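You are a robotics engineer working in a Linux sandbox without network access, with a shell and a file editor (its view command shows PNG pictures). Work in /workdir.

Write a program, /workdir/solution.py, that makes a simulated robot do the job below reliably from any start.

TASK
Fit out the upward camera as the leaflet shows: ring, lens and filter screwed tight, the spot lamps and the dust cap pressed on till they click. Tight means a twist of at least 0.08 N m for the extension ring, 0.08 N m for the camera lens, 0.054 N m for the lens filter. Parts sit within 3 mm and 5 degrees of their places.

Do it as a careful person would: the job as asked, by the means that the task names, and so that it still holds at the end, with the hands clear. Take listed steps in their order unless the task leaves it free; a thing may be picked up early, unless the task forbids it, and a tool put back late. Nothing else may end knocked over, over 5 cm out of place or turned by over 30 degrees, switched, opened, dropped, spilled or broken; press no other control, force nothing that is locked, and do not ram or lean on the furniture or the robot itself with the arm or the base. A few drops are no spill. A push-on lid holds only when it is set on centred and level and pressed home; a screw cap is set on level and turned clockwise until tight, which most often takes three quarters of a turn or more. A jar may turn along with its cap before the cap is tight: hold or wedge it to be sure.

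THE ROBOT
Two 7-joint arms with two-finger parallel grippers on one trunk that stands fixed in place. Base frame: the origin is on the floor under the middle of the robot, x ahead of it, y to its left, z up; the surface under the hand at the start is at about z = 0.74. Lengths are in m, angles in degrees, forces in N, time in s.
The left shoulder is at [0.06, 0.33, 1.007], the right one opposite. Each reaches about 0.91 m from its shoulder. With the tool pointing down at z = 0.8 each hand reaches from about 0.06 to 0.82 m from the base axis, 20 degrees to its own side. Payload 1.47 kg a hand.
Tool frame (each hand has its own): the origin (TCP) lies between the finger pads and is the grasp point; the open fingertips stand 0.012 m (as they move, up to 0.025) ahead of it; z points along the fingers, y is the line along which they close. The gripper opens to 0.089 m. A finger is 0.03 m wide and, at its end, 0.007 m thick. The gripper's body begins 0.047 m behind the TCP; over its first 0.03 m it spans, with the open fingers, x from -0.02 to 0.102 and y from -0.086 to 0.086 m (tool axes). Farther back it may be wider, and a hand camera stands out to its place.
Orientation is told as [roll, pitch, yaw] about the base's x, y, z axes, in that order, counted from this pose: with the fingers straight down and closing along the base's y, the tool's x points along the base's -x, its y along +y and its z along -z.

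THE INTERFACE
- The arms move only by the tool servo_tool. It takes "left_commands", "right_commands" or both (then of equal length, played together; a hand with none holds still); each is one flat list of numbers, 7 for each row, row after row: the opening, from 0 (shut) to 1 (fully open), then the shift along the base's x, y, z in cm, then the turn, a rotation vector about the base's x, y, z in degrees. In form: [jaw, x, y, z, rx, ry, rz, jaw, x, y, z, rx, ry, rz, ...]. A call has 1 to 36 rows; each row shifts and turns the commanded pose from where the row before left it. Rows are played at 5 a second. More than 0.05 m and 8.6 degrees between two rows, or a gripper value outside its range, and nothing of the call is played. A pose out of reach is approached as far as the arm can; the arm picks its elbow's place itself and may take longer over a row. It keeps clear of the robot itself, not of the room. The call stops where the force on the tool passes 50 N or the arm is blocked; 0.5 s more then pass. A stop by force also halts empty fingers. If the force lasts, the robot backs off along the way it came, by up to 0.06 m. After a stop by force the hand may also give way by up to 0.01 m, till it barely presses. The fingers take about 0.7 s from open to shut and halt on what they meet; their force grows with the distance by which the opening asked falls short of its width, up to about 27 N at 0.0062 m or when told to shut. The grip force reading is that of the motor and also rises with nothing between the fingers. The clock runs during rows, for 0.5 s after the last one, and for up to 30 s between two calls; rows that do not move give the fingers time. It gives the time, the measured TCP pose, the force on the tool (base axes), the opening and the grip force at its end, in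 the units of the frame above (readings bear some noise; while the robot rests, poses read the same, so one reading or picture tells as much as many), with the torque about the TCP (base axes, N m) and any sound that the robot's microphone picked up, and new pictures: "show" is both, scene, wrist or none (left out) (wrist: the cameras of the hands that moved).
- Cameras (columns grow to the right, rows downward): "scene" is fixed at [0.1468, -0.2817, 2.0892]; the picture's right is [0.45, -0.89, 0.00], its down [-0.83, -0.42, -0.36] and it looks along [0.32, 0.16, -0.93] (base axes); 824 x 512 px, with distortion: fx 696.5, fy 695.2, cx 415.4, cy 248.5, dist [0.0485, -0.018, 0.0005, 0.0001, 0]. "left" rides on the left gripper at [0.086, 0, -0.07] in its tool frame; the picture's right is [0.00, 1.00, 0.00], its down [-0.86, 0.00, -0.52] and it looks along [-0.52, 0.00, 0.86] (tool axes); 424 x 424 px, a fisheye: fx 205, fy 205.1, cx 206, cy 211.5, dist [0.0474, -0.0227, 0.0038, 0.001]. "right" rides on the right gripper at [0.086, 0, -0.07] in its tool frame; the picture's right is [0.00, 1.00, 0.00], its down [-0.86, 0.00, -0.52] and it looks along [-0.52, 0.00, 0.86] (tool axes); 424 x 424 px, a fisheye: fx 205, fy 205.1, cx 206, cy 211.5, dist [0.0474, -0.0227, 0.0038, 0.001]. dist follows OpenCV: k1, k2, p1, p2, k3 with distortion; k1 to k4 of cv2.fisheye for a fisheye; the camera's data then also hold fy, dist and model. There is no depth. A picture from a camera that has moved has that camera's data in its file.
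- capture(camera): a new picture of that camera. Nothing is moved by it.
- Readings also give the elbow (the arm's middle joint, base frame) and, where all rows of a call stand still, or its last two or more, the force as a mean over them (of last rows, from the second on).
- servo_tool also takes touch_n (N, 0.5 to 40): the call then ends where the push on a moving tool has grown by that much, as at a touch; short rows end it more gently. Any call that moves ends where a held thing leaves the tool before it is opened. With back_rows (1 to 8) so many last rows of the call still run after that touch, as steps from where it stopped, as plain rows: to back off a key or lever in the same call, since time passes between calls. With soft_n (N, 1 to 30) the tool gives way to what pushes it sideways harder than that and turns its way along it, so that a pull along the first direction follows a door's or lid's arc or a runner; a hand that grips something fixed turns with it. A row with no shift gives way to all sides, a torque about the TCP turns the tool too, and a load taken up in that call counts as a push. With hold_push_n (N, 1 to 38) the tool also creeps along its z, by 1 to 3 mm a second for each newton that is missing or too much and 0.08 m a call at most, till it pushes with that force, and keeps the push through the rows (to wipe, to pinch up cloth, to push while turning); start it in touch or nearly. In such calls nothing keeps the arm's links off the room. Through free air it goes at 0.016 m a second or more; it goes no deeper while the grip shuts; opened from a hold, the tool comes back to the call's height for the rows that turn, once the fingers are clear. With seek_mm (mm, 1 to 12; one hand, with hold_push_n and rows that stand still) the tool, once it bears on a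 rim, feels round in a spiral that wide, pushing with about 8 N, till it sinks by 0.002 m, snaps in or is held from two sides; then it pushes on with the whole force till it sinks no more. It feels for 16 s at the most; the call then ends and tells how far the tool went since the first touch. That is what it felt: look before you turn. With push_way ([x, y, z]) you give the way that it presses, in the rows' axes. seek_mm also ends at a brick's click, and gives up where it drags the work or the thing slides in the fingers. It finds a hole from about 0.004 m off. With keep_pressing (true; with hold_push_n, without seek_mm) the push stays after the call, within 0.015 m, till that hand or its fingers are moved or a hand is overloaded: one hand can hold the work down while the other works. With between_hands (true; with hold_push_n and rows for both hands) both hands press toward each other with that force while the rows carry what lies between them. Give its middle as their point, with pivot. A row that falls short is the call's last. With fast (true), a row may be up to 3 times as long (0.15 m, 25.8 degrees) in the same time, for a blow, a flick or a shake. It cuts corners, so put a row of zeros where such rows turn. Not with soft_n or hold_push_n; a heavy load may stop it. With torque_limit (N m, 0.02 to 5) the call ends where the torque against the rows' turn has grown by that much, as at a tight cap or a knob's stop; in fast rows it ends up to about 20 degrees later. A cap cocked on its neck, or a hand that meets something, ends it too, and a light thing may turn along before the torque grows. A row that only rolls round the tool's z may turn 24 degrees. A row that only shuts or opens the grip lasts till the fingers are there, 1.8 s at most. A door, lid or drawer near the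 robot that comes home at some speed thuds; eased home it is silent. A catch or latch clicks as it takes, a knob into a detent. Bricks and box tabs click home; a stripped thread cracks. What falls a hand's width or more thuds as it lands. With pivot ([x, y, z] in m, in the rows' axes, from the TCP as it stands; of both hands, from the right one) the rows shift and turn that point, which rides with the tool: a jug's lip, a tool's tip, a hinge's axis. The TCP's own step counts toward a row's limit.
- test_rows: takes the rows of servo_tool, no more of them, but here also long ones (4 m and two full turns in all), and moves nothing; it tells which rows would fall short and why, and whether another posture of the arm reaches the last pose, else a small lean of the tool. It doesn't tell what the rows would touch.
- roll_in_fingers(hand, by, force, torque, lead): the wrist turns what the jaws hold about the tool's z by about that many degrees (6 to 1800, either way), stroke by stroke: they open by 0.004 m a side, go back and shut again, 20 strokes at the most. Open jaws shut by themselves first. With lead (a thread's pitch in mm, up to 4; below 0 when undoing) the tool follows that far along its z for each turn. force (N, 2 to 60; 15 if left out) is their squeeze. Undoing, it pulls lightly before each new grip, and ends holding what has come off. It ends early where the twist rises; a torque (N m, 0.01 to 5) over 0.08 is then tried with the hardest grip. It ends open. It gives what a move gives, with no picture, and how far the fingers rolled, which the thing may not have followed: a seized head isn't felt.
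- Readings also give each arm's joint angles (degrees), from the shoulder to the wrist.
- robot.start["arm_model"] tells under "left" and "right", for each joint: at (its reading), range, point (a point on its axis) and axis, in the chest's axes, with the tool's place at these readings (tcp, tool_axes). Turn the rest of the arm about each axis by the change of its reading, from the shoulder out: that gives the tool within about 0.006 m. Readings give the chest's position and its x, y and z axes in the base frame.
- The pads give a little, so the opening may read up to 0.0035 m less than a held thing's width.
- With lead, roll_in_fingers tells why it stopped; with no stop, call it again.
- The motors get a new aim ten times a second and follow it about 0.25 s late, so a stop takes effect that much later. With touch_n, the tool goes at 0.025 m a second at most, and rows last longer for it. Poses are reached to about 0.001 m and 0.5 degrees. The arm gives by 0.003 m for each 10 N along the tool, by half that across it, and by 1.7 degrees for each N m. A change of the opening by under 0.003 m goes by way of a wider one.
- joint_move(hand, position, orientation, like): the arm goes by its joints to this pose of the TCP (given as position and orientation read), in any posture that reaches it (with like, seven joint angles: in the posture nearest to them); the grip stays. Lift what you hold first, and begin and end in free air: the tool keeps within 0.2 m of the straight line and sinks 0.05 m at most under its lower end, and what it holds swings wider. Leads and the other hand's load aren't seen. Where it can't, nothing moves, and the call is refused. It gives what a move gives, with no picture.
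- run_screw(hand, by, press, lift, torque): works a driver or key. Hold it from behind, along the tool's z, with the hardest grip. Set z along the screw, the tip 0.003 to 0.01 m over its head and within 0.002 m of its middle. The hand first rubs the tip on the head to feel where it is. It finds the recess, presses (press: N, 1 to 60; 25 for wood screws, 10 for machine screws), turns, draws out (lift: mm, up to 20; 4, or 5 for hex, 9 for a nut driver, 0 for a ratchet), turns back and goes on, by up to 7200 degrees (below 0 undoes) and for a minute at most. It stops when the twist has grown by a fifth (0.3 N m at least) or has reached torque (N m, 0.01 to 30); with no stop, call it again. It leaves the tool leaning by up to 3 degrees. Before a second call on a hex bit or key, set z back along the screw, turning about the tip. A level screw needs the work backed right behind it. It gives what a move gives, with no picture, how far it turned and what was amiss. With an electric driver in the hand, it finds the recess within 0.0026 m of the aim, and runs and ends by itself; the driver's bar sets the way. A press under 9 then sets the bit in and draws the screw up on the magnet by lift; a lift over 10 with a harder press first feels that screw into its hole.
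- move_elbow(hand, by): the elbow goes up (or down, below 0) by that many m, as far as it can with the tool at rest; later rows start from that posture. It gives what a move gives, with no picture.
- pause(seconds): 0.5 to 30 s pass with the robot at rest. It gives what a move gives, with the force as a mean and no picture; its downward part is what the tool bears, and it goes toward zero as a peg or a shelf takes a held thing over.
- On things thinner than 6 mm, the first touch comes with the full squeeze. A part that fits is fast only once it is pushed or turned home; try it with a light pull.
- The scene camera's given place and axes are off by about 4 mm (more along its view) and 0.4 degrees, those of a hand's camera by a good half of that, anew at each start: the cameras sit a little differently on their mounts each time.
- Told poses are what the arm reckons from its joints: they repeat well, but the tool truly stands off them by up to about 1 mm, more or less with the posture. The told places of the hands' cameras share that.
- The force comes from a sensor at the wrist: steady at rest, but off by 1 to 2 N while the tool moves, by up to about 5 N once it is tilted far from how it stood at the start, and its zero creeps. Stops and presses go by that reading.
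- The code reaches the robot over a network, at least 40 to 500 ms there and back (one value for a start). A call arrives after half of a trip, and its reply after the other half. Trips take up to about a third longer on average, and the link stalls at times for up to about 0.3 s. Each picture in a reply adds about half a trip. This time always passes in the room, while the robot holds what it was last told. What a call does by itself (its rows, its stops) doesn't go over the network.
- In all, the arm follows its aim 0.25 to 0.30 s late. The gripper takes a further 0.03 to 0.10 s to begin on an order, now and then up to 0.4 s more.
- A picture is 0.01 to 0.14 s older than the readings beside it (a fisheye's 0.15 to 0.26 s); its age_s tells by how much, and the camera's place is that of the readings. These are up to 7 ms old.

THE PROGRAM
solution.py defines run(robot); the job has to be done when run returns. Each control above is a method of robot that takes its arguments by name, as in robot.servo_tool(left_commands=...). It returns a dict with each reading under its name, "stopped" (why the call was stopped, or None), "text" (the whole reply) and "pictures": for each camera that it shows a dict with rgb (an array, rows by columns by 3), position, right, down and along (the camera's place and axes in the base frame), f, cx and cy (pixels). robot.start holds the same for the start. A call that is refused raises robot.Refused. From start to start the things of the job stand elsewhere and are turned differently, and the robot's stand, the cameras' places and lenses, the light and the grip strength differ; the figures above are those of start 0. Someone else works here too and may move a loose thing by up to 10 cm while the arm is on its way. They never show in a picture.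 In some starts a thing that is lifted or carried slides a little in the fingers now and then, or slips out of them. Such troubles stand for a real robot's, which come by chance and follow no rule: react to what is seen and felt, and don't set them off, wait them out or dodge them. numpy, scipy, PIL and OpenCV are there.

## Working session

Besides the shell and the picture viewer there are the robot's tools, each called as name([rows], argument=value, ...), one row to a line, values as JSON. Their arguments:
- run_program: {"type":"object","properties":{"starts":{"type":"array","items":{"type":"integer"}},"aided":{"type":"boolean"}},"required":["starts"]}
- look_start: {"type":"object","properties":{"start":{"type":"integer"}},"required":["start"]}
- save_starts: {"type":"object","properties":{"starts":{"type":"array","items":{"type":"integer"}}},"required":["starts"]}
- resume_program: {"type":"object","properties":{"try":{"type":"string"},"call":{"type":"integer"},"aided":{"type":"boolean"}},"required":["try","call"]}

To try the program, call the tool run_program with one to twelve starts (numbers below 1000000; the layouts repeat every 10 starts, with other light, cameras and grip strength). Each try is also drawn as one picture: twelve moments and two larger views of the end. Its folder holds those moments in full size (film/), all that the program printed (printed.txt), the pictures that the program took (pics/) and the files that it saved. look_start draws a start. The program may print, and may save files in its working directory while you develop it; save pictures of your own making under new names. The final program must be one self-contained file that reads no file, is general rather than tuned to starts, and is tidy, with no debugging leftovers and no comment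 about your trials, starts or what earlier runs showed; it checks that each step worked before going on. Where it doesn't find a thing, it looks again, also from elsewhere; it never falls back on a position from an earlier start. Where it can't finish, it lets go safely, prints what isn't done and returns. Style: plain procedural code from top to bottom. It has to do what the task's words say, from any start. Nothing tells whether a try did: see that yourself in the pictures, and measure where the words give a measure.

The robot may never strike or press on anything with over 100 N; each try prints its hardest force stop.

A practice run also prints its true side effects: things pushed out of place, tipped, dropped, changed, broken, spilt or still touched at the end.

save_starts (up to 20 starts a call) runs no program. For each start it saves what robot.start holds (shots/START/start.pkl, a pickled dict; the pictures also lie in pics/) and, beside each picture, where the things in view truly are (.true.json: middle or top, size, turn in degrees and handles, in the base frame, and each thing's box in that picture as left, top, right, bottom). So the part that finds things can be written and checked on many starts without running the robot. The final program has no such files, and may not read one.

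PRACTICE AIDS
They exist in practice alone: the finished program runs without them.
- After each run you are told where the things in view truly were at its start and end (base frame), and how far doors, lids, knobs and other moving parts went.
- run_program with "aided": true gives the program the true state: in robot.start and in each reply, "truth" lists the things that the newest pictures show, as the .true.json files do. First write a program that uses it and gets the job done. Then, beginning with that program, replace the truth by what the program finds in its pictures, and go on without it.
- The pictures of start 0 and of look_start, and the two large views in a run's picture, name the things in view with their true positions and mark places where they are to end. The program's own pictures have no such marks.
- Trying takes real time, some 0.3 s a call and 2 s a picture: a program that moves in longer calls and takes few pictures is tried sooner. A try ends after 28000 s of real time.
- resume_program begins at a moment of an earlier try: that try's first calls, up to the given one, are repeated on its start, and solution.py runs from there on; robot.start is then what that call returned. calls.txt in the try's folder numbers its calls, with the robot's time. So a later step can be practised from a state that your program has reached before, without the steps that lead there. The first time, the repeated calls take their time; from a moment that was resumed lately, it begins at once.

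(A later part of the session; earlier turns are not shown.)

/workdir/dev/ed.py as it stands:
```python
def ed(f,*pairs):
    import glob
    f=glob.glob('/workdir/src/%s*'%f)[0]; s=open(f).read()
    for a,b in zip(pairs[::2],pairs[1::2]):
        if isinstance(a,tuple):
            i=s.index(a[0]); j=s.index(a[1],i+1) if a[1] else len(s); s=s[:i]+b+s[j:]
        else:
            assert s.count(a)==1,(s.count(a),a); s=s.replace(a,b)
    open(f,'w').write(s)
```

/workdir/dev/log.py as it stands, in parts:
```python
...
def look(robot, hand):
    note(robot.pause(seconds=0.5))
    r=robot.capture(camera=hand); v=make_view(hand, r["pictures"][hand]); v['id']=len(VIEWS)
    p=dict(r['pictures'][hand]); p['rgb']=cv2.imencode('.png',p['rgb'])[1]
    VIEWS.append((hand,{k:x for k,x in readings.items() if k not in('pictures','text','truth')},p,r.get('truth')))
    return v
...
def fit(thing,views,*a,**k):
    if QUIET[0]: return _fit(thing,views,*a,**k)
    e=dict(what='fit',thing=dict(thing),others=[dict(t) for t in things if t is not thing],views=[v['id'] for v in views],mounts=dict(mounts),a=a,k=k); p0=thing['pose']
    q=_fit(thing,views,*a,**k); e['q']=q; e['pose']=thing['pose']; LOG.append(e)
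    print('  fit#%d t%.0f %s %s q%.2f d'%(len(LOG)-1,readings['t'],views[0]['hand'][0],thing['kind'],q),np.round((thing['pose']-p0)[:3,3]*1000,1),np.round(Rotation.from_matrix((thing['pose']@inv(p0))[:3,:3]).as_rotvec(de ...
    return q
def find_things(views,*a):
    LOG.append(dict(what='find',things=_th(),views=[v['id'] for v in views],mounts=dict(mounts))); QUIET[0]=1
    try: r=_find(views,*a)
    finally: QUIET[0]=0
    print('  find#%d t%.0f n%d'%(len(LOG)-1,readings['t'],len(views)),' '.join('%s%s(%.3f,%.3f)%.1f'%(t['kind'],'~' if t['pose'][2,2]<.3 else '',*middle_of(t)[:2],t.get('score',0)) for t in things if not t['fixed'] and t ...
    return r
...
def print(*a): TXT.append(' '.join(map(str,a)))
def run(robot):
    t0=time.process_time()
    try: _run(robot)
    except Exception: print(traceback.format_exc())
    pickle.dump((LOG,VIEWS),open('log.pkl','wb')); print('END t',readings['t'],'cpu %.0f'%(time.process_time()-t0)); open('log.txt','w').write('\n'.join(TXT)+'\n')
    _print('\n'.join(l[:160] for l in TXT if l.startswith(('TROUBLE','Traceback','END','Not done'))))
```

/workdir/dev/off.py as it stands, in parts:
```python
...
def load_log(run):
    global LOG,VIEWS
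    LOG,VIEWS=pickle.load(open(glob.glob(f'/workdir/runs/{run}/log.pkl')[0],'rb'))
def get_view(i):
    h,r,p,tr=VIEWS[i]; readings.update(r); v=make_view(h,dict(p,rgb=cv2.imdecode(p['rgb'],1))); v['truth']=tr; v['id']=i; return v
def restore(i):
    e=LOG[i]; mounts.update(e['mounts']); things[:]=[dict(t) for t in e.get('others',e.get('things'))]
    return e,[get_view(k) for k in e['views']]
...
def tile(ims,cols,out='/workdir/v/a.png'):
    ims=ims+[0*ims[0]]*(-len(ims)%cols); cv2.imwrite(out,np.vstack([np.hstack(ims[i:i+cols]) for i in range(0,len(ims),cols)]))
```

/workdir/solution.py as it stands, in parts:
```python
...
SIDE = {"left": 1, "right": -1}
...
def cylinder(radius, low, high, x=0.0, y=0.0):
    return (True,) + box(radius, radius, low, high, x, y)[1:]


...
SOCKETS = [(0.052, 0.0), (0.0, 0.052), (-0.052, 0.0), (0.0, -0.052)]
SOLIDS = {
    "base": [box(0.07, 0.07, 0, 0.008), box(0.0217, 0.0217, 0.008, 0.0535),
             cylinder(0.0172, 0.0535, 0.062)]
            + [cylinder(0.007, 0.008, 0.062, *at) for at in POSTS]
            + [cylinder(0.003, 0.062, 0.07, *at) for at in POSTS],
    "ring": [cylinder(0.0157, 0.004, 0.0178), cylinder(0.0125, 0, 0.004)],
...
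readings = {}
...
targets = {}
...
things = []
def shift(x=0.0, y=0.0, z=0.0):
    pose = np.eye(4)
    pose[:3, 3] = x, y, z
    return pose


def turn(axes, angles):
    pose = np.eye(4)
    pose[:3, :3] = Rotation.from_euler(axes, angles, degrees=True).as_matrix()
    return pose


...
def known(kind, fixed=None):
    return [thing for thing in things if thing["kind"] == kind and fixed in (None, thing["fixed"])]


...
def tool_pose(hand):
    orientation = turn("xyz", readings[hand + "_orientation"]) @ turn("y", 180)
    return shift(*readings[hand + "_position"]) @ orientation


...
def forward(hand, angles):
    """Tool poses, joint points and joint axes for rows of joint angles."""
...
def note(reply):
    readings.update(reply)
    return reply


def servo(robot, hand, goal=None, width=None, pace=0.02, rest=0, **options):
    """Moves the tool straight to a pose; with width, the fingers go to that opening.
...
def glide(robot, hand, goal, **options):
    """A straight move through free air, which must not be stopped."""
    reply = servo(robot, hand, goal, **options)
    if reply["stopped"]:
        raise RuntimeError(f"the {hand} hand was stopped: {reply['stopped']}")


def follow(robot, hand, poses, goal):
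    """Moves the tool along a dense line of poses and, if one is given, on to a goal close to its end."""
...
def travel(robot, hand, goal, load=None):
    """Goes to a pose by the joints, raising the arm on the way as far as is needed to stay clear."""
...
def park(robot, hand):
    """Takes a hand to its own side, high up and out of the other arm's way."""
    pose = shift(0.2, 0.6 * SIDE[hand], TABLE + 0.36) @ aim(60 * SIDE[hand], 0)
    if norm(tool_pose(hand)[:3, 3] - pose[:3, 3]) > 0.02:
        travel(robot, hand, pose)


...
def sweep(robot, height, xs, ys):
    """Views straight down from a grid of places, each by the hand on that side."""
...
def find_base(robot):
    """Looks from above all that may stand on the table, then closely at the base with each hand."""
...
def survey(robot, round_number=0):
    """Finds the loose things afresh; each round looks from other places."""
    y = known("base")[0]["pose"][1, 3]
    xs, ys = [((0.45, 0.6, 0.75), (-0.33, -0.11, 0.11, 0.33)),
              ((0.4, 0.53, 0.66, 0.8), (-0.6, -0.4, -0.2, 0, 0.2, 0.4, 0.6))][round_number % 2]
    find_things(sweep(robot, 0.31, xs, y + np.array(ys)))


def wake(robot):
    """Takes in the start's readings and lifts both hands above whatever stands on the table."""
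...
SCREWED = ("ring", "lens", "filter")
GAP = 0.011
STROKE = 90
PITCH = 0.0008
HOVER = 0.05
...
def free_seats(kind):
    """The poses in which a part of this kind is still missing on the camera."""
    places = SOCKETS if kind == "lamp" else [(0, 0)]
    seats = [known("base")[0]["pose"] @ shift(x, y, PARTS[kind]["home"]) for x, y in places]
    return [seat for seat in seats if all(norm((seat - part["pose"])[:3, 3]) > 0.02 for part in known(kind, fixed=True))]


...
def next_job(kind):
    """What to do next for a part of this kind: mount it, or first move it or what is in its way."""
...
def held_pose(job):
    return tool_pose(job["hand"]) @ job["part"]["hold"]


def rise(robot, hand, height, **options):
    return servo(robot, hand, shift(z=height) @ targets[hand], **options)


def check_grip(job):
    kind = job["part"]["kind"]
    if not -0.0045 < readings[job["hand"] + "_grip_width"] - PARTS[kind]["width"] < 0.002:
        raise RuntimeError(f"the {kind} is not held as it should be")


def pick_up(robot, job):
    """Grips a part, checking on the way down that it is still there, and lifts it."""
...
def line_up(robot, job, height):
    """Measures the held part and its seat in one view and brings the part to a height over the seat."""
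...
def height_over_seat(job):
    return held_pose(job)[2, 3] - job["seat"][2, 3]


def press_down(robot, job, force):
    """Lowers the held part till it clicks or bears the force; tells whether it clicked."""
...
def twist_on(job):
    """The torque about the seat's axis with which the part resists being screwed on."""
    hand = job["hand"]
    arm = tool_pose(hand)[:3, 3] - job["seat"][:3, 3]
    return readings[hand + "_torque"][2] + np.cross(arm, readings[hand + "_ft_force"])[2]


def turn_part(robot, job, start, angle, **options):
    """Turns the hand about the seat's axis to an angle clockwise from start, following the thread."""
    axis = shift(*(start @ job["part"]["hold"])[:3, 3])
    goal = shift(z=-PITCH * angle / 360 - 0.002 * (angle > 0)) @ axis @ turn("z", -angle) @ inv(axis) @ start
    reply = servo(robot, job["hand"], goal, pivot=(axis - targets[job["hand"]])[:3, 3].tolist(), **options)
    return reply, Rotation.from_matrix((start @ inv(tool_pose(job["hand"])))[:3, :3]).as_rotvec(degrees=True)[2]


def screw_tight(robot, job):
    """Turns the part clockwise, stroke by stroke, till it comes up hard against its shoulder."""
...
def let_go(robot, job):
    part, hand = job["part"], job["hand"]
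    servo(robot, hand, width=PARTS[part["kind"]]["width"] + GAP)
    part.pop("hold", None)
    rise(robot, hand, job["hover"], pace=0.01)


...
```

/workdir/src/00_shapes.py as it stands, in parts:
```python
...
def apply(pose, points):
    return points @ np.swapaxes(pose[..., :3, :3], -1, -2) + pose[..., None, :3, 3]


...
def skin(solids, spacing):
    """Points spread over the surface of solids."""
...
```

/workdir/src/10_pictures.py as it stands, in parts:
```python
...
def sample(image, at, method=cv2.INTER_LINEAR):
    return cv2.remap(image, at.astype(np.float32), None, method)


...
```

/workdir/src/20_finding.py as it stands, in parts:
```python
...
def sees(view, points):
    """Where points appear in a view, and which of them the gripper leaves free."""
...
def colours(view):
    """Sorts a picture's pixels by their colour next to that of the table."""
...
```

```bash
cd /workdir; cat > /tmp/e.py <<'E'
import sys; sys.path.insert(0,'/workdir/dev')
from ed import ed
ed('00','''    ring=SOLIDS["ring"] + [cylinder(0.0128, 0.0176, 0.0176)],
''','''    cap=[cylinder(0.02185, 0.001, 0.0128)],
    ring=SOLIDS["ring"] + [cylinder(0.0133, 0.0172, 0.0172)],
''','cylinder(0.0157, 0.004, 0.0178), cylinder(0.0125, 0, 0.004)','cylinder(0.0157, 0.0043, 0.018), cylinder(0.0125, 0, 0.0043)')
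ed('30',('def follow(','def travel('),'''def swing(robot, hand, first, last, goal=None):
    """Goes from one posture to another, in pieces so short that the arm has no cause to take another way."""
    count = int(np.max(np.abs(last - first) / [65, 45, 45, 45, 45, 45, 90])) + 1
    pieces = np.linspace(first, last, count + 1)[1:]
    poses = forward(hand, pieces)[0]
    if goal is not None:
        poses[-1] = goal
    for angles, pose in zip(pieces, poses):
        orientation = Rotation.from_matrix((pose @ turn("y", 180))[:3, :3]).as_euler("xyz", degrees=True)
        try:
            reply = note(robot.joint_move(hand=hand, position=pose[:3, 3].tolist(),
                                          orientation=orientation.tolist(), like=angles.tolist()))
        except robot.Refused:
            print('TROUBLE refused', first.round(), last.round())
            reply = servo(robot, hand, pose)
        if np.abs(readings[hand + "_joint angles"] - angles).max() > 25: print('TROUBLE posture', angles.round(), readings[hand + "_joint angles"])
        targets[hand] = tool_pose(hand) if reply["stopped"] else pose
        if reply["stopped"]:
            raise RuntimeError(f"the {hand} arm was stopped: {reply['stopped']}")


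''',('    for one, other in zip([first] + stops, stops):\n        follow','def park'),'''    for one, other in zip([first] + stops, stops):
        swing(robot, hand, one, other, goal if other is last else None)


''')
ed('40',('def survey(','def wake('),'''def survey(robot):
    """Finds the loose things afresh; if a part is missing, it looks from more places."""
    y = known("base")[0]["pose"][1, 3]
    views = []
    for xs, ys in (((0.45, 0.6, 0.75), (-0.33, -0.11, 0.11, 0.33)),
                   ((0.36, 0.52, 0.67, 0.82), (-0.66, -0.44, -0.22, 0, 0.22, 0.44, 0.66))):
        views += sweep(robot, 0.31, xs, y + np.array(ys))
        find_things(views)
        if all(len(known(kind)) == number_of(kind) for kind in PARTS):
            break


''')
ed('20','        wanted = len(SOCKETS) if kind == "lamp" else 1\n','        wanted = number_of(kind)\n')
ed('00','def distance(','''def number_of(kind):
    return len(SOCKETS) if kind == "lamp" else 1


def distance(''')
ed('60',('def press_down','def twist_on'),'''def press_down(robot, job, force):
    """Lowers the held part till it clicks or bears the force; tells whether it clicked."""
    hand = job["hand"]
    resting = readings[hand + "_ft_force"][2]
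    reply = rise(robot, hand, -height_over_seat(job), pace=0.001, touch_n=5)
    for _ in range(20):
        print('  press',np.round((held_pose(job)-job['seat'])[:3,3]*1000,1),readings[hand+'_ft_force'],[l for l in reply['text'].split('\\n') if 'heard' in l])
        if "snap" in reply["text"]:
            return True
        check_grip(job)
        if readings[hand + "_ft_force"][2] - resting > force or height_over_seat(job) < -0.004:
            break
        reply = rise(robot, hand, -0.002, pace=0.001)
    return False


''',('def screw_tight','def let_go'),'''def screw_tight(robot, job):
    """Turns the part clockwise, stroke by stroke, till it comes up hard against its shoulder."""
    hand, kind = job["hand"], job["part"]["kind"]
    start, turned = shift(z=(tool_pose(hand) - targets[hand])[2, 3]) @ targets[hand], 0
    proud = max(height_over_seat(job), 0.002)
    for _ in range(18):
        slack = twist_on(job)
        reply, angle = turn_part(robot, job, start, STROKE, torque_limit=0.15)
        if reply['stopped'] or turned<50: print('  stroke',round(turned+angle),'%.3f %.3f'%(slack,twist_on(job)),readings[hand+'_ft_force'],reply['stopped'])
        if reply["stopped"]:
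            for goal in angle + np.arange(2, 24, 2):
                check_grip(job)
                _, angle = turn_part(robot, job, start, goal)
                print('    step',round(turned+angle),'%.3f'%twist_on(job),readings[hand+'_ft_force'])
                if twist_on(job) - slack > 0.2:
                    return
        turned += angle
        start = shift(z=max(proud - PITCH * turned / 360, 0)) @ job["seat"] @ job["grip"]
        job["part"]["hold"] = inv(job["grip"])
        glide(robot, hand, None, width=PARTS[kind]["width"] + GAP)
        turn_part(robot, job, start, 0)
        glide(robot, hand, None, width=0)
        check_grip(job)
    raise RuntimeError(f"the {kind} does not come tight")


def set_on(robot, job):
    """Lines the held part up and lowers it onto its seat; tells whether it went on as it should."""
    kind = job["part"]["kind"]
    for height in (0.012, 0.004):
        line_up(robot, job, PARTS[kind]["entry"] + height)
    if not job["mounting"]:
        rise(robot, job["hand"], -height_over_seat(job) - 0.003, pace=0.001, touch_n=2.5)
        return True
    clicked = press_down(robot, job, PARTS[kind]["push"])
    return clicked if kind in ("lamp", "cap") else height_over_seat(job) < 0.003 + 0.001 * (kind in SCREWED)


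''',('def carry_out',None),'''def part_on_seat(robot, job):
    """The part as the hand's camera sees it on its seat; None if it is not there."""
    part = dict(job["part"], pose=job["seat"])
    return part if fit(part, [look(robot, job["hand"])], [0.001, 0.001, 0.002, 1, 1, 1]) > 0.5 else None


def carry_out(robot, job):
    """Takes a part to its seat, makes it fast there as its kind needs, and checks that it stays."""
    part, hand, kind = job["part"], job["hand"], job["part"]["kind"]
    print(kind, job['hand'], job['lean'], job['mounting'], readings['t'])
    pick_up(robot, job)
    travel(robot, hand, shift(z=job["hover"]) @ job["seat"] @ job["grip"], part)
    if not set_on(robot, job):
        print('TROUBLE second set_on')
        glide(robot, hand, shift(z=0.03) @ targets[hand], pace=0.002, touch_n=8)
        if not set_on(robot, job):
            raise RuntimeError(f"the {kind} does not go onto its seat")
    if job["mounting"] and kind in SCREWED:
        screw_tight(robot, job)
    let_go(robot, job)
    if not part_on_seat(robot, job):
        raise RuntimeError(f"the {kind} did not stay where it was put")
    things.append(dict(part, pose=job["seat"], fixed=job["mounting"]))


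def back_out(robot, job):
    """After a mishap, puts what is still held back where it came from and lifts the hand clear."""
    hand = job["hand"]
    if "hold" in job["part"] and readings[hand + "_grip_width"] > 0.005:
        try:
            glide(robot, hand, shift(z=job["hover"]) @ targets[hand], pace=0.005, touch_n=8)
            check_grip(job)
            travel(robot, hand, shift(z=0.03) @ job["source"] @ inv(job["part"]["hold"]), job["part"])
            rise(robot, hand, -0.035, pace=0.002, touch_n=3)
        except RuntimeError as trouble:
            print(trouble)
    let_go(robot, job)


def mount(robot, kind):
    """Mounts all parts of one kind; after a mishap it finds out where things are and tries again."""
    for _ in range(2 * number_of(kind) + 5):
        job = None
        try:
            job = next_job(kind)
            carry_out(robot, job)
        except RuntimeError as trouble:
            print('TROUBLE', readings['t'], kind, trouble)
            left_on_seat = None
            if job:
                back_out(robot, job)
                left_on_seat = part_on_seat(robot, job)
            if left_on_seat:
                things.append(left_on_seat)
            else:
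                survey(robot)
        if not free_seats(kind):
            return
    raise RuntimeError(f"the {kind} could not be mounted")


def run(robot):
    try:
        wake(robot)
        find_base(robot)
        survey(robot)
        for kind in PARTS:
            mount(robot, kind)
    except (RuntimeError, robot.Refused) as trouble:
        missing = [kind for kind in PARTS if len(known(kind, fixed=True)) < number_of(kind)]
        print(f"Not done: {', '.join(missing)} ({trouble})")
    for hand in SIDE:
        try:
            park(robot, hand)
        except (RuntimeError, robot.Refused) as trouble:
            print(f"The {hand} hand stays where it is: {trouble}")
''')
ed('50',('# For each part, in the leaflet','SCREWED'),'''# For each part, in the leaflet's order: width in the grip, least height of the fingertips over its
# foot, height of its foot over the base's when home, how much higher it first enters its seat, and
# the most that it is pushed on with, in newtons.
PARTS = {
    "ring": {"width": 0.032, "low": 0.007, "home": 0.058, "entry": 0.004, "push": 2},
    "lens": {"width": 0.036, "low": 0.022, "home": 0.072, "entry": 0.004, "push": 2},
    "filter": {"width": 0.0355, "low": 0.0055, "home": 0.117, "entry": 0.003, "push": 2},
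    "frame": {"width": 0.024, "low": 0.002, "home": 0.062, "entry": 0.009, "push": 6},
    "lamp": {"width": 0.022, "low": 0.024, "home": 0.0655, "entry": 0.009, "push": 12},
    "cap": {"width": 0.0437, "low": 0.0025, "home": 0.126, "entry": 0.006, "push": 24},
}
''')
E
python3 /tmp/e.py; sed -i "s/'Not done'))))/'Not done','The '))))/" dev/log.py; cat src/*.py dev/log.py > solution.py; python3 -c "import solution"; grep -h -B1 stroke runs/017*/log.txt runs/021*/log.txt | grep press | sed 's/.*\[\(.*\)\] \[.*\] \[\]/\1/' | awk '{printf "%s ",$3}'
```

```text
0.6 2.8 2.7 2.8 3.3 2.3 2.3 3.1 2. 2.6 2.4 2.4 2.7 2.9 1.7 2.5 2.7 2.4 2.1 3. 2.5 2.6 2.8 2.3 1.8 2.8 3.2 2.3 2.6 3.8 1.9 3.2 3. 2.3 1.9 1.7 2.7 3. 2.6 1.9 2.3 1.7 
```

```bash
cd /workdir; cat > dev/t10.py <<'E'
exec(open('dev/off.py').read())
import collections
S=collections.defaultdict(list)
for run in sorted(glob.glob('runs/017_*')+glob.glob('runs/021_*')):
    load_log(run[5:])
    for i,e in enumerate(LOG):
        if e['what']=='fit' and len(e['views'])==1 and e['a'][0][0]==.001:
            e,vs=restore(i); things.append(e['thing'])
            for k in PARTS:
                if free_seats(k):
                    for s in free_seats(k): S[k].append(fit(dict(kind=k,pose=s),vs,[0.001, 0.001, 0.002, 1, 1, 1]))
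                    break
for k in S: print(k,len(S[k]),np.percentile(S[k],[0,50,90,100]))
E
python3 dev/t10.py; cat > /tmp/l.py <<'E'
import cv2,numpy as np,glob
exec(open('dev/off.py').read())
ims=[]
for s in (0,2,3,14,5,6,7,8,9,1):
    load_log('017_start%d'%s); e,vs=restore(1); L=known('leaflet')[0]; vs+=restore(2)[1]
    g=np.stack(np.meshgrid(np.linspace(.297,0,240),np.linspace(.21,-.21,340),[0],indexing='ij'),-1)[:,:,0]; P=apply(L['pose'],g)
    vs+=[get_view(i) for i in LOG[3]['views']]
    v=max(vs,key=lambda v: sees(v,P)[1].mean()+.1*cv2.contourArea(cv2.convexHull(sees(v,P)[0].reshape(-1,2).astype(np.float32)))/4e4); ims.append(sample(v['rgb'],sees(v,P)[0],cv2.INTER_CUBIC)[:,:,::-1])
tile(ims,4)
E
python3 /tmp/l.py
```

```text
lens 14 [0.2277 0.3632 0.4427 0.4554]
filter 14 [0.547  0.7661 0.8689 0.8898]
frame 16 [0.0938 0.2637 0.3288 0.39  ]
lamp 131 [0.     0.19   0.4272 0.5684]
cap 11 [0.3026 0.3721 0.5116 0.5455]
```

View /workdir/v/a.png

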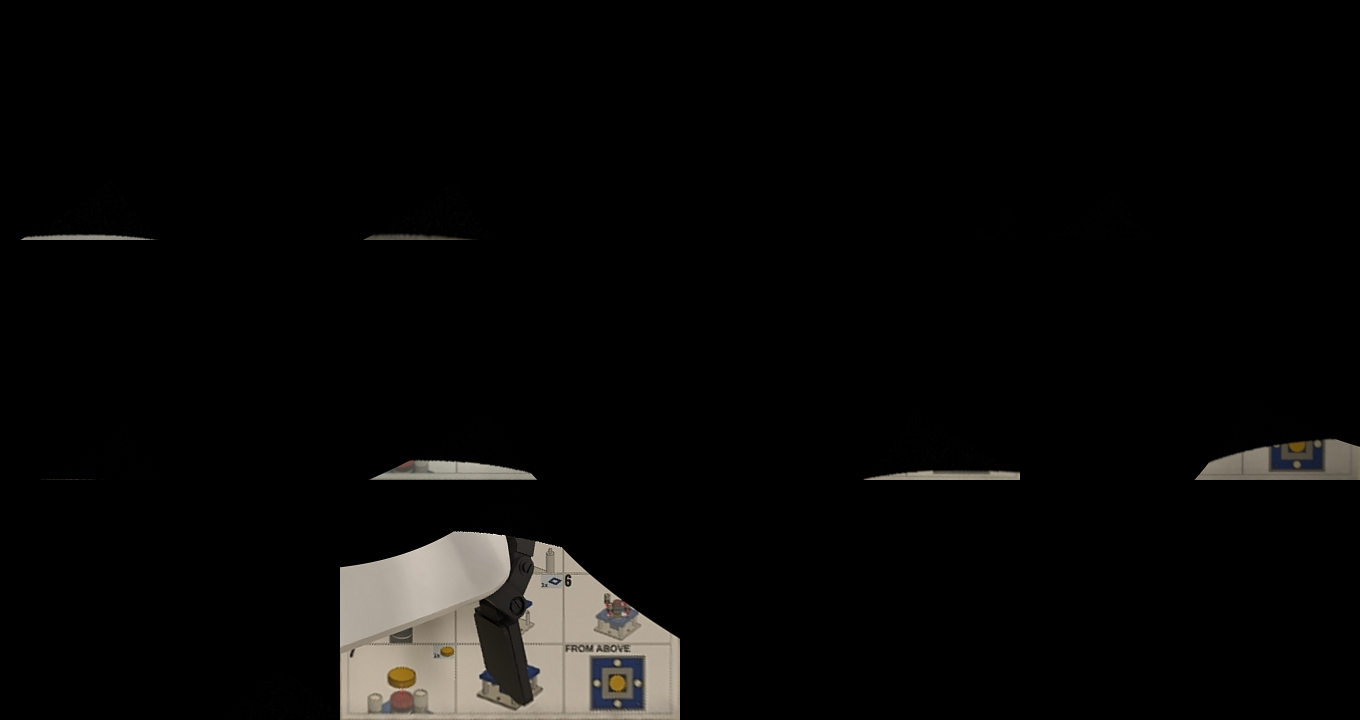

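```bash
cd /workdir; sed -i 's/+.1\*cv2.contourArea.*4e4);/);/' /tmp/l.py; python3 /tmp/l.py; cat > dev/t10.py <<'E'
exec(open('dev/off.py').read())
import collections
S=collections.defaultdict(list)
C=dict(ring='brass',lens='black',filter='red',frame='blue',lamp='metal',cap='yellow')
def share(t,v):
    at,seen=sees(v,apply(t['pose'],skin(SOLIDS[t['kind']],.003))[None]); return sample(colours(v)[C[t['kind']]].astype(np.float32),at)[seen].mean() if seen.any() else 0
for run in sorted(glob.glob('runs/017_*')+glob.glob('runs/021_*')):
    load_log(run[5:])
    for i,e in enumerate(LOG):
        if e['what']=='fit' and len(e['views'])==1 and e['a'][0][0]==.001:
            e,vs=restore(i); things.append(e['thing']); S[e['thing']['kind'],1].append((e['q'],share(e['thing'],vs[0])))
            for k in PARTS:
                if free_seats(k):
                    for s in free_seats(k): t=dict(kind=k,pose=s); S[k,0].append((fit(t,vs,[0.001, 0.001, 0.002, 1, 1, 1]),share(t,vs[0])))
                    break
np.set_printoptions(precision=2)
for k in sorted(S): a=np.array(S[k]); print(k,len(a),*[np.percentile(x,[0,10,50,90,100]) for x in (a[:,0],a[:,1],a.prod(1))])
E
python3 dev/t10.py
```

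```text
('cap', 0) 11 [0.3  0.31 0.37 0.51 0.55] [0.   0.   0.   0.   0.14] [0.   0.   0.   0.   0.08]
('cap', 1) 11 [0.82 0.85 0.89 0.97 0.99] [0.37 0.4  0.59 0.66 0.71] [0.33 0.37 0.51 0.64 0.7 ]
('filter', 0) 14 [0.55 0.65 0.77 0.87 0.89] [0. 0. 0. 0. 0.] [0. 0. 0. 0. 0.]
('filter', 1) 14 [0.59 0.64 0.75 0.91 0.98] [0.34 0.53 0.85 0.88 0.89] [0.27 0.42 0.61 0.73 0.81]
('frame', 0) 16 [0.09 0.24 0.26 0.33 0.39] [0.   0.   0.   0.   0.05] [0.   0.   0.   0.   0.01]
('frame', 1) 13 [0.83 0.85 0.88 0.9  0.9 ] [0.31 0.39 0.61 0.67 0.71] [0.26 0.34 0.52 0.59 0.61]
('lamp', 0) 131 [0.   0.   0.19 0.43 0.57] [0.   0.   0.06 0.16 0.21] [0.   0.   0.01 0.05 0.11]
('lamp', 1) 53 [0.56 0.63 0.69 0.8  0.91] [0.18 0.38 0.66 0.79 0.95] [0.12 0.26 0.43 0.56 0.78]
('lens', 0) 14 [0.23 0.26 0.36 0.44 0.46] [0.   0.01 0.02 0.04 0.07] [0.   0.   0.01 0.01 0.02]
('lens', 1) 14 [0.83 0.86 0.88 0.97 0.97] [0.39 0.49 0.74 0.75 0.77] [0.37 0.45 0.65 0.69 0.72]
('ring', 1) 14 [0.73 0.74 0.82 0.87 0.88] [0.72 0.8  0.85 0.89 0.9 ] [0.55 0.61 0.69 0.74 0.78]
```

View /workdir/v/a.png

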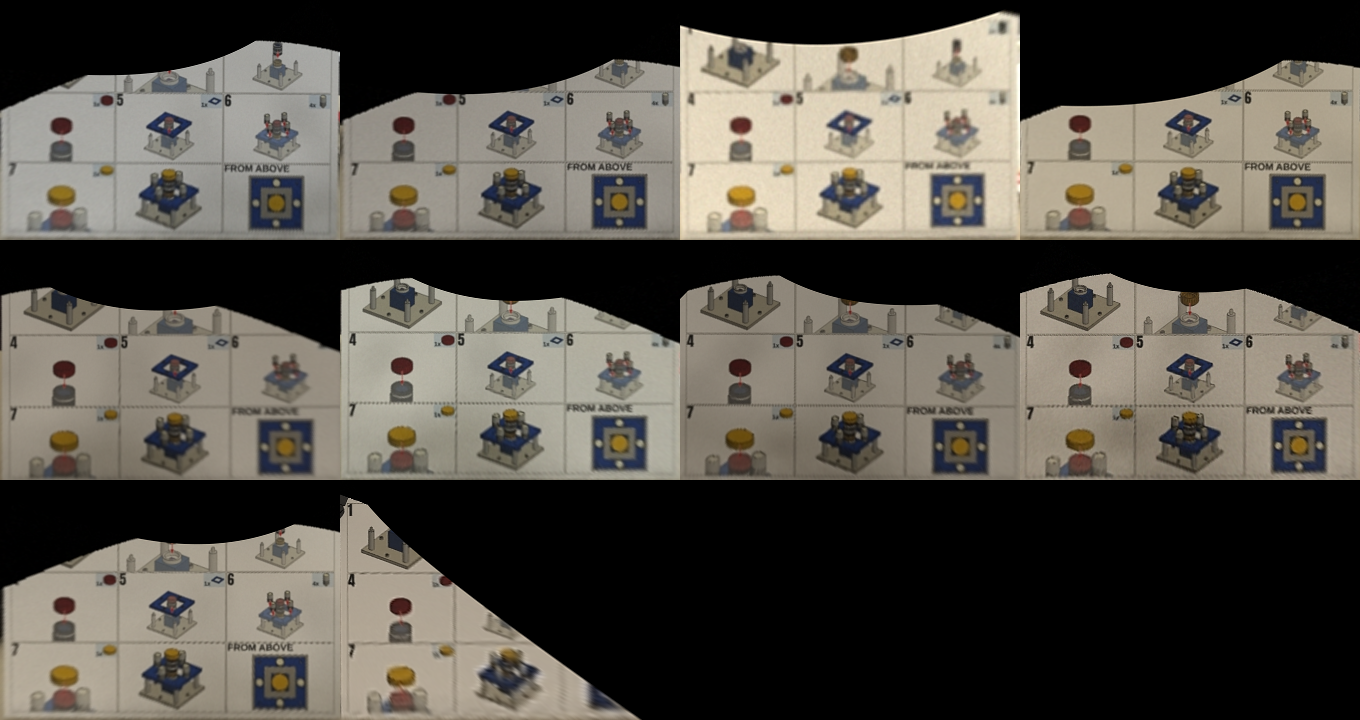

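```bash
cd /workdir; cat > /tmp/e.py <<'E'
import sys; sys.path.insert(0,'/workdir/dev')
from ed import ed
ed('60','height_over_seat(job) < 0.003 + 0.001 * (kind in SCREWED)','height_over_seat(job) < 0.0055',
('def part_on_seat','def carry_out'),'''def part_on_seat(robot, job):
    """The part as the hand's camera sees it on its seat; None if its edges or its colour are not there."""
    part, view = dict(job["part"], pose=job["seat"]), look(robot, job["hand"])
    agreement = fit(part, [view], [0.001, 0.001, 0.002, 1, 1, 1])
    at, seen = sees(view, apply(part["pose"], skin(SOLIDS[part["kind"]], 0.003))[None])
    coloured = sample(colours(view)[PARTS[part["kind"]]["colour"]].astype(np.float32), at)[seen]
    print('  colour %.2f'%coloured.mean())
    return part if agreement > 0.42 and coloured.mean() > 0.15 else None


''','''            left_on_seat = None
            if job:
                back_out(robot, job)
                left_on_seat = part_on_seat(robot, job)
''','''            was_taken = job and "hold" in job["part"]
            if job:
                back_out(robot, job)
            left_on_seat = was_taken and part_on_seat(robot, job)
''','glide(robot, hand, shift(z=HOVER) @ targets[hand], pace=0.01)','glide(robot, hand, shift(z=HOVER) @ targets[hand], pace=0.005, touch_n=12)')
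ed('20','"pale": neutral & (light > -0.25), "metal": neutral & (light > -0.55),','"neutral": neutral, "pale": neutral & (light > -0.25), "metal": neutral & (light > -0.55),')
ed('50','"ring": {','"ring": {"colour": "brass", ','"lens": {','"lens": {"colour": "black", ','"filter": {','"filter": {"colour": "red", ','"frame": {"w','"frame": {"colour": "blue", "w','"lamp": {','"lamp": {"colour": "neutral", ','"cap": {','"cap": {"colour": "yellow", ')
E
python3 /tmp/e.py; cat src/*.py dev/log.py > solution.py; python3 -c "import solution"
```

```text
(no output)
```

run_program(starts=[40,41,42,43,44,45,46,47,48,49,53,51], aided=true)

```text
start 40: the program ran to its end; ended at 1166 s after 686 calls; force stops 0; side effects: none; picture: runs/024_start40/film.png
truly, at the start (base frame, m): lamp frame middle [0.462, -0.18, 0.746], turned -20.0 degrees; extension ring middle [0.742, -0.029, 0.749], turned -44.0 degrees; camera lens middle [0.689, 0.286, 0.764], turned 95.0 degrees; lens filter middle [0.6, -0.071, 0.747], turned -26.0 degrees; spot lamp middle [0.707, 0.101, 0.763], turned -127.0 degrees; spot lamp middle [0.609, -0.128, 0.763], turned -30.0 degrees; spot lamp middle [0.608, -0.267, 0.763], turned 162.0 degrees; spot lamp middle [0.885, -0.24, 0.763], turned -51.0 degrees; dust cap middle [0.436, 0.166, 0.746], turned 111.0 degrees; lamp holder middle [0.73, -0.2, 0.748], turned -90.0 degrees
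truly, at the end (base frame, m): lamp frame middle [0.462, -0.18, 0.746], turned -20.0 degrees; extension ring middle [0.59, 0.04, 0.807], turned 2.0 degrees; camera lens middle [0.609, 0.13, 0.768], turned 149.0 degrees; lens filter middle [0.6, -0.071, 0.747], turned -26.0 degrees; spot lamp middle [0.707, 0.101, 0.763], turned -127.0 degrees; spot lamp middle [0.609, -0.128, 0.763], turned -30.0 degrees; spot lamp middle [0.608, -0.267, 0.763], turned 162.0 degrees; spot lamp middle [0.885, -0.24, 0.763], turned -51.0 degrees; dust cap middle [0.436, 0.166, 0.746], turned 111.0 degrees
TROUBLE 420.3 lens the lens is not held as it should be
TROUBLE 513.5 lens the lens is not where it was seen
TROUBLE 705.5 lens no loose lens is in sight
TROUBLE 826.3 lens the lens is not where it was seen
TROUBLE 913.9 lens the lens is not where it was seen
TROUBLE 1001.3 lens the lens is not where it was seen
TROUBLE 1087.3 lens the lens is not where it was seen
Not done: lens, filter, frame, lamp, cap (the lens could not be mounted)
END t 1165.5 cpu 197

start 41: the program ran to its end; ended at 844 s after 506 calls; force stops 0; side effects: none; picture: runs/024_start41/film.png
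truly, at the start (base frame, m): lamp frame middle [0.705, 0.318, 0.746], turned 9.0 degrees; extension ring middle [0.711, -0.209, 0.749], turned 107.0 degrees; camera lens middle [0.635, -0.242, 0.764], turned 127.0 degrees; lens filter middle [0.566, 0.009, 0.747], turned 143.0 degrees; spot lamp middle [0.693, -0.105, 0.763], turned -86.0 degrees; spot lamp middle [0.713, 0.13, 0.763], turned -51.0 degrees; spot lamp middle [0.68, 0.191, 0.763], turned 77.0 degrees; spot lamp middle [0.561, 0.112, 0.763], turned 54.0 degrees; dust cap middle [0.726, -0.39, 0.746], turned -1.0 degrees; lamp holder middle [0.57, 0.25, 0.748], turned 90.0 degrees; leaflet middle [0.416, -0.018, 0.873], turned 88.0 degrees; black antistatic tote middle [0.39, -0.42, 0.767], turned 87.0 degrees; price list book middle [0.39, 0.43, 0.748], turned 94.0 degrees
truly, at the end (base frame, m): lamp frame middle [0.71, 0.01, 0.808], turned 0.0 degrees; extension ring middle [0.71, 0.01, 0.807], turned 167.0 degrees; camera lens middle [0.71, 0.01, 0.836], turned -173.0 degrees; lens filter middle [0.71, 0.01, 0.865], turned 143.0 degrees; spot lamp middle [0.762, 0.01, 0.829], turned -101.0 degrees; spot lamp middle [0.71, 0.062, 0.829], turned -111.0 degrees; spot lamp middle [0.658, 0.01, 0.829], turned 78.0 degrees; spot lamp middle [0.71, -0.042, 0.829], turned 99.0 degrees; dust cap middle [0.71, 0.01, 0.873], turned 29.0 degrees; black antistatic tote middle [0.39, -0.42, 0.767], turned 87.0 degrees; price list book middle [0.39, 0.43, 0.748], turned 94.0 degrees
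END t 843.9 cpu 60

start 42: the program ran to its end; ended at 925 s after 531 calls; force stops 0; side effects: none; picture: runs/024_start42/film.png
truly, at the start (base frame, m): lamp frame middle [0.616, -0.308, 0.746], turned -178.0 degrees; extension ring middle [0.679, 0.122, 0.749], turned 92.0 degrees; camera lens middle [0.673, 0.264, 0.764], turned 58.0 degrees; lens filter middle [0.62, 0.132, 0.747], turned -74.0 degrees; spot lamp middle [0.749, 0.067, 0.763], turned 153.0 degrees; spot lamp middle [0.714, -0.271, 0.763], turned -116.0 degrees; spot lamp middle [0.669, -0.118, 0.763], turned -92.0 degrees; spot lamp middle [0.807, -0.031, 0.763], turned -147.0 degrees; dust cap middle [0.753, 0.138, 0.746], turned -49.0 degrees
truly, at the end (base frame, m): lamp frame middle [0.616, -0.308, 0.746], turned -178.0 degrees; extension ring middle [0.715, 0.225, 0.756], turned 175.0 degrees; camera lens middle [0.673, 0.264, 0.764], turned 58.0 degrees; lens filter middle [0.62, 0.132, 0.747], turned -74.0 degrees; spot lamp middle [0.749, 0.067, 0.763], turned 153.0 degrees; spot lamp middle [0.714, -0.271, 0.763], turned -116.0 degrees; spot lamp middle [0.669, -0.118, 0.763], turned -92.0 degrees; spot lamp middle [0.807, -0.031, 0.763], turned -147.0 degrees; dust cap middle [0.753, 0.138, 0.746], turned -49.0 degrees
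TROUBLE 273.8 ring the ring is not where it was seen
TROUBLE 381.6 ring the left arm was stopped: stopped (left hand): the held thing left the tool; the commanded pose is now the measured one
TROUBLE 476.6 ring the ring is not where it was seen
TROUBLE 570.8 ring the ring is not where it was seen
TROUBLE 662.3 ring the ring is not where it was seen
TROUBLE 752.9 ring the ring is not where it was seen
TROUBLE 841.6 ring the ring is not where it was seen
Not done: ring, lens, filter, frame, lamp, cap (the ring could not be mounted)
END t 924.6 cpu 172

start 43: the program ran to its end; ended at 854 s after 508 calls; force stops 0; side effects: none; picture: runs/024_start43/film.png
truly, at the start (base frame, m): lamp frame middle [0.48, -0.533, 0.746], turned -7.0 degrees; extension ring middle [0.449, -0.404, 0.749], turned -88.0 degrees; camera lens middle [0.55, -0.088, 0.764], turned -67.0 degrees; lens filter middle [0.694, -0.358, 0.747], turned 56.0 degrees; spot lamp middle [0.583, -0.678, 0.763], turned 119.0 degrees; spot lamp middle [0.696, -0.665, 0.751], turned -86.0 degrees; spot lamp middle [0.65, -0.519, 0.751], turned -75.0 degrees; spot lamp middle [0.665, -0.728, 0.763], turned -107.0 degrees; dust cap middle [0.687, -0.048, 0.746], turned 109.0 degrees; lamp holder middle [0.744, -0.567, 0.748], turned -87.0 degrees
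truly, at the end (base frame, m): lamp frame middle [0.59, -0.36, 0.808], turned 0.0 degrees; extension ring middle [0.59, -0.36, 0.807], turned -29.0 degrees; camera lens middle [0.59, -0.36, 0.836], turned -52.0 degrees; lens filter middle [0.59, -0.36, 0.865], turned 102.0 degrees; spot lamp middle [0.642, -0.36, 0.829], turned 150.0 degrees; spot lamp middle [0.59, -0.412, 0.829], turned 164.0 degrees; spot lamp middle [0.59, -0.308, 0.829], turned 40.0 degrees; spot lamp middle [0.538, -0.36, 0.829], turned -77.0 degrees; dust cap middle [0.59, -0.36, 0.873], turned 79.0 degrees
END t 854.4 cpu 72

start 44: the program ran to its end; ended at 952 s after 533 calls; force stops 0; side effects: none; picture: runs/024_start44/film.png
truly, at the start (base frame, m): lamp frame middle [0.539, -0.153, 0.746], turned -102.0 degrees; extension ring middle [0.637, 0.336, 0.749], turned 177.0 degrees; camera lens middle [0.62, 0.267, 0.764], turned -138.0 degrees; lens filter middle [0.757, 0.268, 0.747], turned 36.0 degrees; spot lamp middle [0.753, 0.084, 0.763], turned 41.0 degrees; spot lamp middle [0.715, 0.187, 0.763], turned 76.0 degrees; spot lamp middle [0.724, -0.2, 0.763], turned -95.0 degrees; spot lamp middle [0.713, -0.02, 0.763], turned 35.0 degrees; dust cap middle [0.543, 0.19, 0.746], turned -126.0 degrees
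truly, at the end (base frame, m): lamp frame middle [0.64, 0.09, 0.808], turned -90.0 degrees; extension ring middle [0.64, 0.09, 0.807], turned -158.0 degrees; camera lens middle [0.64, 0.09, 0.836], turned -109.0 degrees; spot lamp middle [0.64, 0.142, 0.829], turned -27.0 degrees; spot lamp middle [0.692, 0.09, 0.829], turned 30.0 degrees; spot lamp middle [0.588, 0.09, 0.829], turned -95.0 degrees; spot lamp middle [0.64, 0.038, 0.829], turned 80.0 degrees; dust cap middle [0.64, 0.09, 0.873], turned -52.0 degrees
END t 952.3 cpu 73

start 45: the program ran to its end; ended at 1001 s after 574 calls; force stops 0; side effects: none; picture: runs/024_start45/film.png
truly, at the start (base frame, m): lamp frame middle [0.511, -0.122, 0.746], turned 175.0 degrees; extension ring middle [0.719, 0.168, 0.749], turned 71.0 degrees; camera lens middle [0.642, 0.181, 0.764], turned 113.0 degrees; lens filter middle [0.519, 0.162, 0.747], turned 153.0 degrees; spot lamp middle [0.541, 0.027, 0.771], turned 154.0 degrees; spot lamp middle [0.753, -0.018, 0.763], turned 105.0 degrees; spot lamp middle [0.635, -0.212, 0.751], turned -84.0 degrees; spot lamp middle [0.656, -0.282, 0.763], turned 53.0 degrees; dust cap middle [0.388, 0.166, 0.746], turned 168.0 degrees
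truly, at the end (base frame, m): lamp frame middle [0.59, 0.04, 0.808], turned 180.0 degrees; extension ring middle [0.59, 0.04, 0.807], turned 101.0 degrees; camera lens middle [0.59, 0.04, 0.836], turned 143.0 degrees; spot lamp middle [0.642, 0.04, 0.829], turned -132.0 degrees; spot lamp middle [0.59, 0.092, 0.829], turned 166.0 degrees; spot lamp middle [0.59, -0.012, 0.829], turned -68.0 degrees; spot lamp middle [0.538, 0.04, 0.829], turned 62.0 degrees; dust cap middle [0.59, 0.04, 0.873], turned 168.0 degrees
TROUBLE second set_on
END t 1000.7 cpu 84

start 46: the program ran to its end; ended at 1010 s after 624 calls; force stops 0; side effects: none; picture: runs/024_start46/film.png
truly, at the start (base frame, m): lamp frame middle [0.486, -0.167, 0.746], turned 63.0 degrees; extension ring middle [0.597, 0.342, 0.749], turned -15.0 degrees; camera lens middle [0.67, 0.308, 0.764], turned 7.0 degrees; lens filter middle [0.712, 0.218, 0.747], turned -122.0 degrees; spot lamp middle [0.757, -0.159, 0.751], turned -106.0 degrees; spot lamp middle [0.724, -0.047, 0.763], turned 62.0 degrees; spot lamp middle [0.629, -0.326, 0.763], turned -143.0 degrees; spot lamp middle [0.7, 0.089, 0.763], turned -127.0 degrees; dust cap middle [0.565, 0.164, 0.746], turned 159.0 degrees
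truly, at the end (base frame, m): lamp frame middle [0.59, 0.04, 0.808], turned 90.0 degrees; extension ring middle [0.59, 0.04, 0.807], turned 0.0 degrees; camera lens middle [0.59, 0.04, 0.836], turned 23.0 degrees; lens filter middle [0.59, 0.04, 0.865], turned -86.0 degrees; spot lamp middle [0.59, -0.012, 0.829], turned -104.0 degrees; spot lamp middle [0.59, 0.092, 0.829], turned 107.0 degrees; spot lamp middle [0.538, 0.04, 0.829], turned -128.0 degrees; spot lamp middle [0.642, 0.04, 0.829], turned -127.0 degrees; dust cap middle [0.59, 0.04, 0.873], turned 114.0 degrees
TROUBLE 382.6 lens the lens is not held as it should be
END t 1010.4 cpu 93

start 47: the program ran to its end; ended at 872 s after 535 calls; force stops 0; side effects: none; picture: runs/024_start47/film.png
truly, at the start (base frame, m): lamp frame middle [0.504, -0.218, 0.746], turned 2.0 degrees; extension ring middle [0.657, 0.181, 0.749], turned -65.0 degrees; camera lens middle [0.6, 0.256, 0.764], turned -18.0 degrees; lens filter middle [0.728, 0.028, 0.747], turned -118.0 degrees; spot lamp middle [0.492, 0.12, 0.763], turned -47.0 degrees; spot lamp middle [0.676, -0.319, 0.763], turned 178.0 degrees; spot lamp middle [0.661, -0.089, 0.763], turned -124.0 degrees; spot lamp middle [0.649, -0.189, 0.763], turned -100.0 degrees; dust cap middle [0.441, 0.056, 0.746], turned 98.0 degrees
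truly, at the end (base frame, m): lamp frame middle [0.59, 0.04, 0.808], turned 90.0 degrees; extension ring middle [0.59, 0.04, 0.807], turned -38.0 degrees; camera lens middle [0.59, 0.04, 0.836], turned 11.0 degrees; lens filter middle [0.59, 0.04, 0.865], turned -72.0 degrees; spot lamp middle [0.642, 0.04, 0.829], turned -47.0 degrees; spot lamp middle [0.538, 0.04, 0.829], turned -167.0 degrees; spot lamp middle [0.59, -0.012, 0.829], turned -65.0 degrees; spot lamp middle [0.59, 0.092, 0.829], turned -40.0 degrees; dust cap middle [0.59, 0.04, 0.873], turned 84.0 degrees
END t 871.5 cpu 76

start 48: the program ran to its end; ended at 1109 s after 538 calls; force stops 0; side effects: none; picture: runs/024_start48/film.png
truly, at the start (base frame, m): lamp frame middle [0.538, -0.253, 0.746], turned -74.0 degrees; extension ring middle [0.68, 0.13, 0.749], turned 88.0 degrees; camera lens middle [0.641, 0.201, 0.764], turned 170.0 degrees; lens filter middle [0.721, 0.061, 0.747], turned 176.0 degrees; spot lamp middle [0.732, 0.177, 0.763], turned 144.0 degrees; spot lamp middle [0.581, -0.088, 0.763], turned -14.0 degrees; spot lamp middle [0.662, -0.129, 0.763], turned 157.0 degrees; spot lamp middle [0.516, -0.092, 0.763], turned -114.0 degrees; dust cap middle [0.529, 0.227, 0.746], turned 43.0 degrees; lamp holder middle [0.73, -0.2, 0.748], turned -90.0 degrees
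truly, at the end (base frame, m): lamp frame middle [0.59, 0.04, 0.808], turned -90.0 degrees; extension ring middle [0.59, 0.04, 0.807], turned 89.0 degrees; camera lens middle [0.59, 0.04, 0.836], turned -159.0 degrees; spot lamp middle [0.59, -0.012, 0.829], turned 115.0 degrees; spot lamp middle [0.538, 0.04, 0.829], turned 16.0 degrees; spot lamp middle [0.59, 0.092, 0.829], turned -142.0 degrees; spot lamp middle [0.642, 0.04, 0.829], turned -83.0 degrees; dust cap middle [0.59, 0.04, 0.873], turned 28.0 degrees
END t 1108.9 cpu 72

start 49: the program ran to its end; ended at 994 s after 617 calls; force stops 0; side effects: none; picture: runs/024_start49/film.png
truly, at the start (base frame, m): lamp frame middle [0.403, -0.221, 0.746], turned 95.0 degrees; extension ring middle [0.648, 0.277, 0.749], turned -149.0 degrees; camera lens middle [0.668, 0.058, 0.764], turned 133.0 degrees; lens filter middle [0.742, 0.125, 0.747], turned -178.0 degrees; spot lamp middle [0.686, -0.161, 0.763], turned 87.0 degrees; spot lamp middle [0.761, -0.437, 0.763], turned -24.0 degrees; spot lamp middle [0.638, -0.271, 0.763], turned -54.0 degrees; spot lamp middle [0.664, -0.053, 0.763], turned 36.0 degrees; dust cap middle [0.547, 0.171, 0.746], turned 54.0 degrees
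truly, at the end (base frame, m): lamp frame middle [0.59, -0.06, 0.808], turned 90.0 degrees; extension ring middle [0.59, -0.06, 0.807], turned -133.0 degrees; camera lens middle [0.59, -0.06, 0.836], turned 178.0 degrees; lens filter middle [0.59, -0.06, 0.865], turned -118.0 degrees; spot lamp middle [0.642, -0.06, 0.829], turned 87.0 degrees; spot lamp middle [0.59, -0.112, 0.829], turned 66.0 degrees; spot lamp middle [0.59, -0.008, 0.829], turned 21.0 degrees; spot lamp middle [0.538, -0.06, 0.829], turned 6.0 degrees; dust cap middle [0.59, -0.06, 0.873], turned 40.0 degrees
TROUBLE 887.1 cap the cap is not where it was seen
END t 993.6 cpu 87

start 53: the program ran to its end; ended at 836 s after 512 calls; force stops 0; side effects: none; picture: runs/024_start53/film.png
truly, at the start (base frame, m): lamp frame middle [0.48, -0.533, 0.746], turned -7.0 degrees; extension ring middle [0.449, -0.404, 0.749], turned -88.0 degrees; camera lens middle [0.55, -0.088, 0.764], turned -67.0 degrees; lens filter middle [0.694, -0.358, 0.747], turned 56.0 degrees; spot lamp middle [0.583, -0.678, 0.763], turned 119.0 degrees; spot lamp middle [0.696, -0.665, 0.751], turned -86.0 degrees; spot lamp middle [0.65, -0.519, 0.751], turned -75.0 degrees; spot lamp middle [0.665, -0.728, 0.763], turned -107.0 degrees; dust cap middle [0.687, -0.048, 0.746], turned 109.0 degrees
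truly, at the end (base frame, m): lamp frame middle [0.59, -0.36, 0.808], turned 0.0 degrees; extension ring middle [0.59, -0.36, 0.807], turned -29.0 degrees; camera lens middle [0.59, -0.36, 0.836], turned -52.0 degrees; lens filter middle [0.59, -0.36, 0.865], turned 102.0 degrees; spot lamp middle [0.642, -0.36, 0.829], turned 150.0 degrees; spot lamp middle [0.59, -0.412, 0.829], turned 166.0 degrees; spot lamp middle [0.59, -0.308, 0.829], turned 38.0 degrees; spot lamp middle [0.538, -0.36, 0.829], turned -76.0 degrees; dust cap middle [0.59, -0.36, 0.873], turned 79.0 degrees
END t 836.4 cpu 71

start 51: the program ran to its end; ended at 872 s after 496 calls; force stops 0; side effects: none; picture: runs/024_start51/film.png
truly, at the start (base frame, m): lamp frame middle [0.705, 0.318, 0.746], turned 9.0 degrees; extension ring middle [0.711, -0.209, 0.749], turned 107.0 degrees; camera lens middle [0.635, -0.242, 0.764], turned 127.0 degrees; lens filter middle [0.566, 0.009, 0.747], turned 143.0 degrees; spot lamp middle [0.693, -0.105, 0.763], turned -86.0 degrees; spot lamp middle [0.713, 0.13, 0.763], turned -51.0 degrees; spot lamp middle [0.68, 0.191, 0.763], turned 77.0 degrees; spot lamp middle [0.561, 0.112, 0.763], turned 54.0 degrees; dust cap middle [0.726, -0.39, 0.746], turned -1.0 degrees; leaflet middle [0.416, -0.018, 0.873], turned 88.0 degrees; black antistatic tote middle [0.39, 0.86, 0.767], turned 90.0 degrees; black antistatic tote middle [0.39, -0.42, 0.767], turned 87.0 degrees; price list book middle [0.39, 0.43, 0.748], turned 94.0 degrees; stop block middle [0.58, 0.876, 0.75], turned -89.0 degrees
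truly, at the end (base frame, m): lamp frame middle [0.71, 0.01, 0.808], turned 0.0 degrees; extension ring middle [0.71, 0.01, 0.807], turned 167.0 degrees; camera lens middle [0.71, 0.01, 0.836], turned -173.0 degrees; lens filter middle [0.71, 0.01, 0.865], turned 142.0 degrees; spot lamp middle [0.762, 0.01, 0.829], turned -101.0 degrees; spot lamp middle [0.71, 0.062, 0.829], turned -111.0 degrees; spot lamp middle [0.658, 0.01, 0.829], turned 78.0 degrees; spot lamp middle [0.71, -0.042, 0.829], turned 99.0 degrees; dust cap middle [0.71, 0.01, 0.873], turned 29.0 degrees; black antistatic tote middle [0.39, -0.42, 0.767], turned 87.0 degrees; price list book middle [0.39, 0.43, 0.748], turned 94.0 degrees
END t 872.3 cpu 63
```

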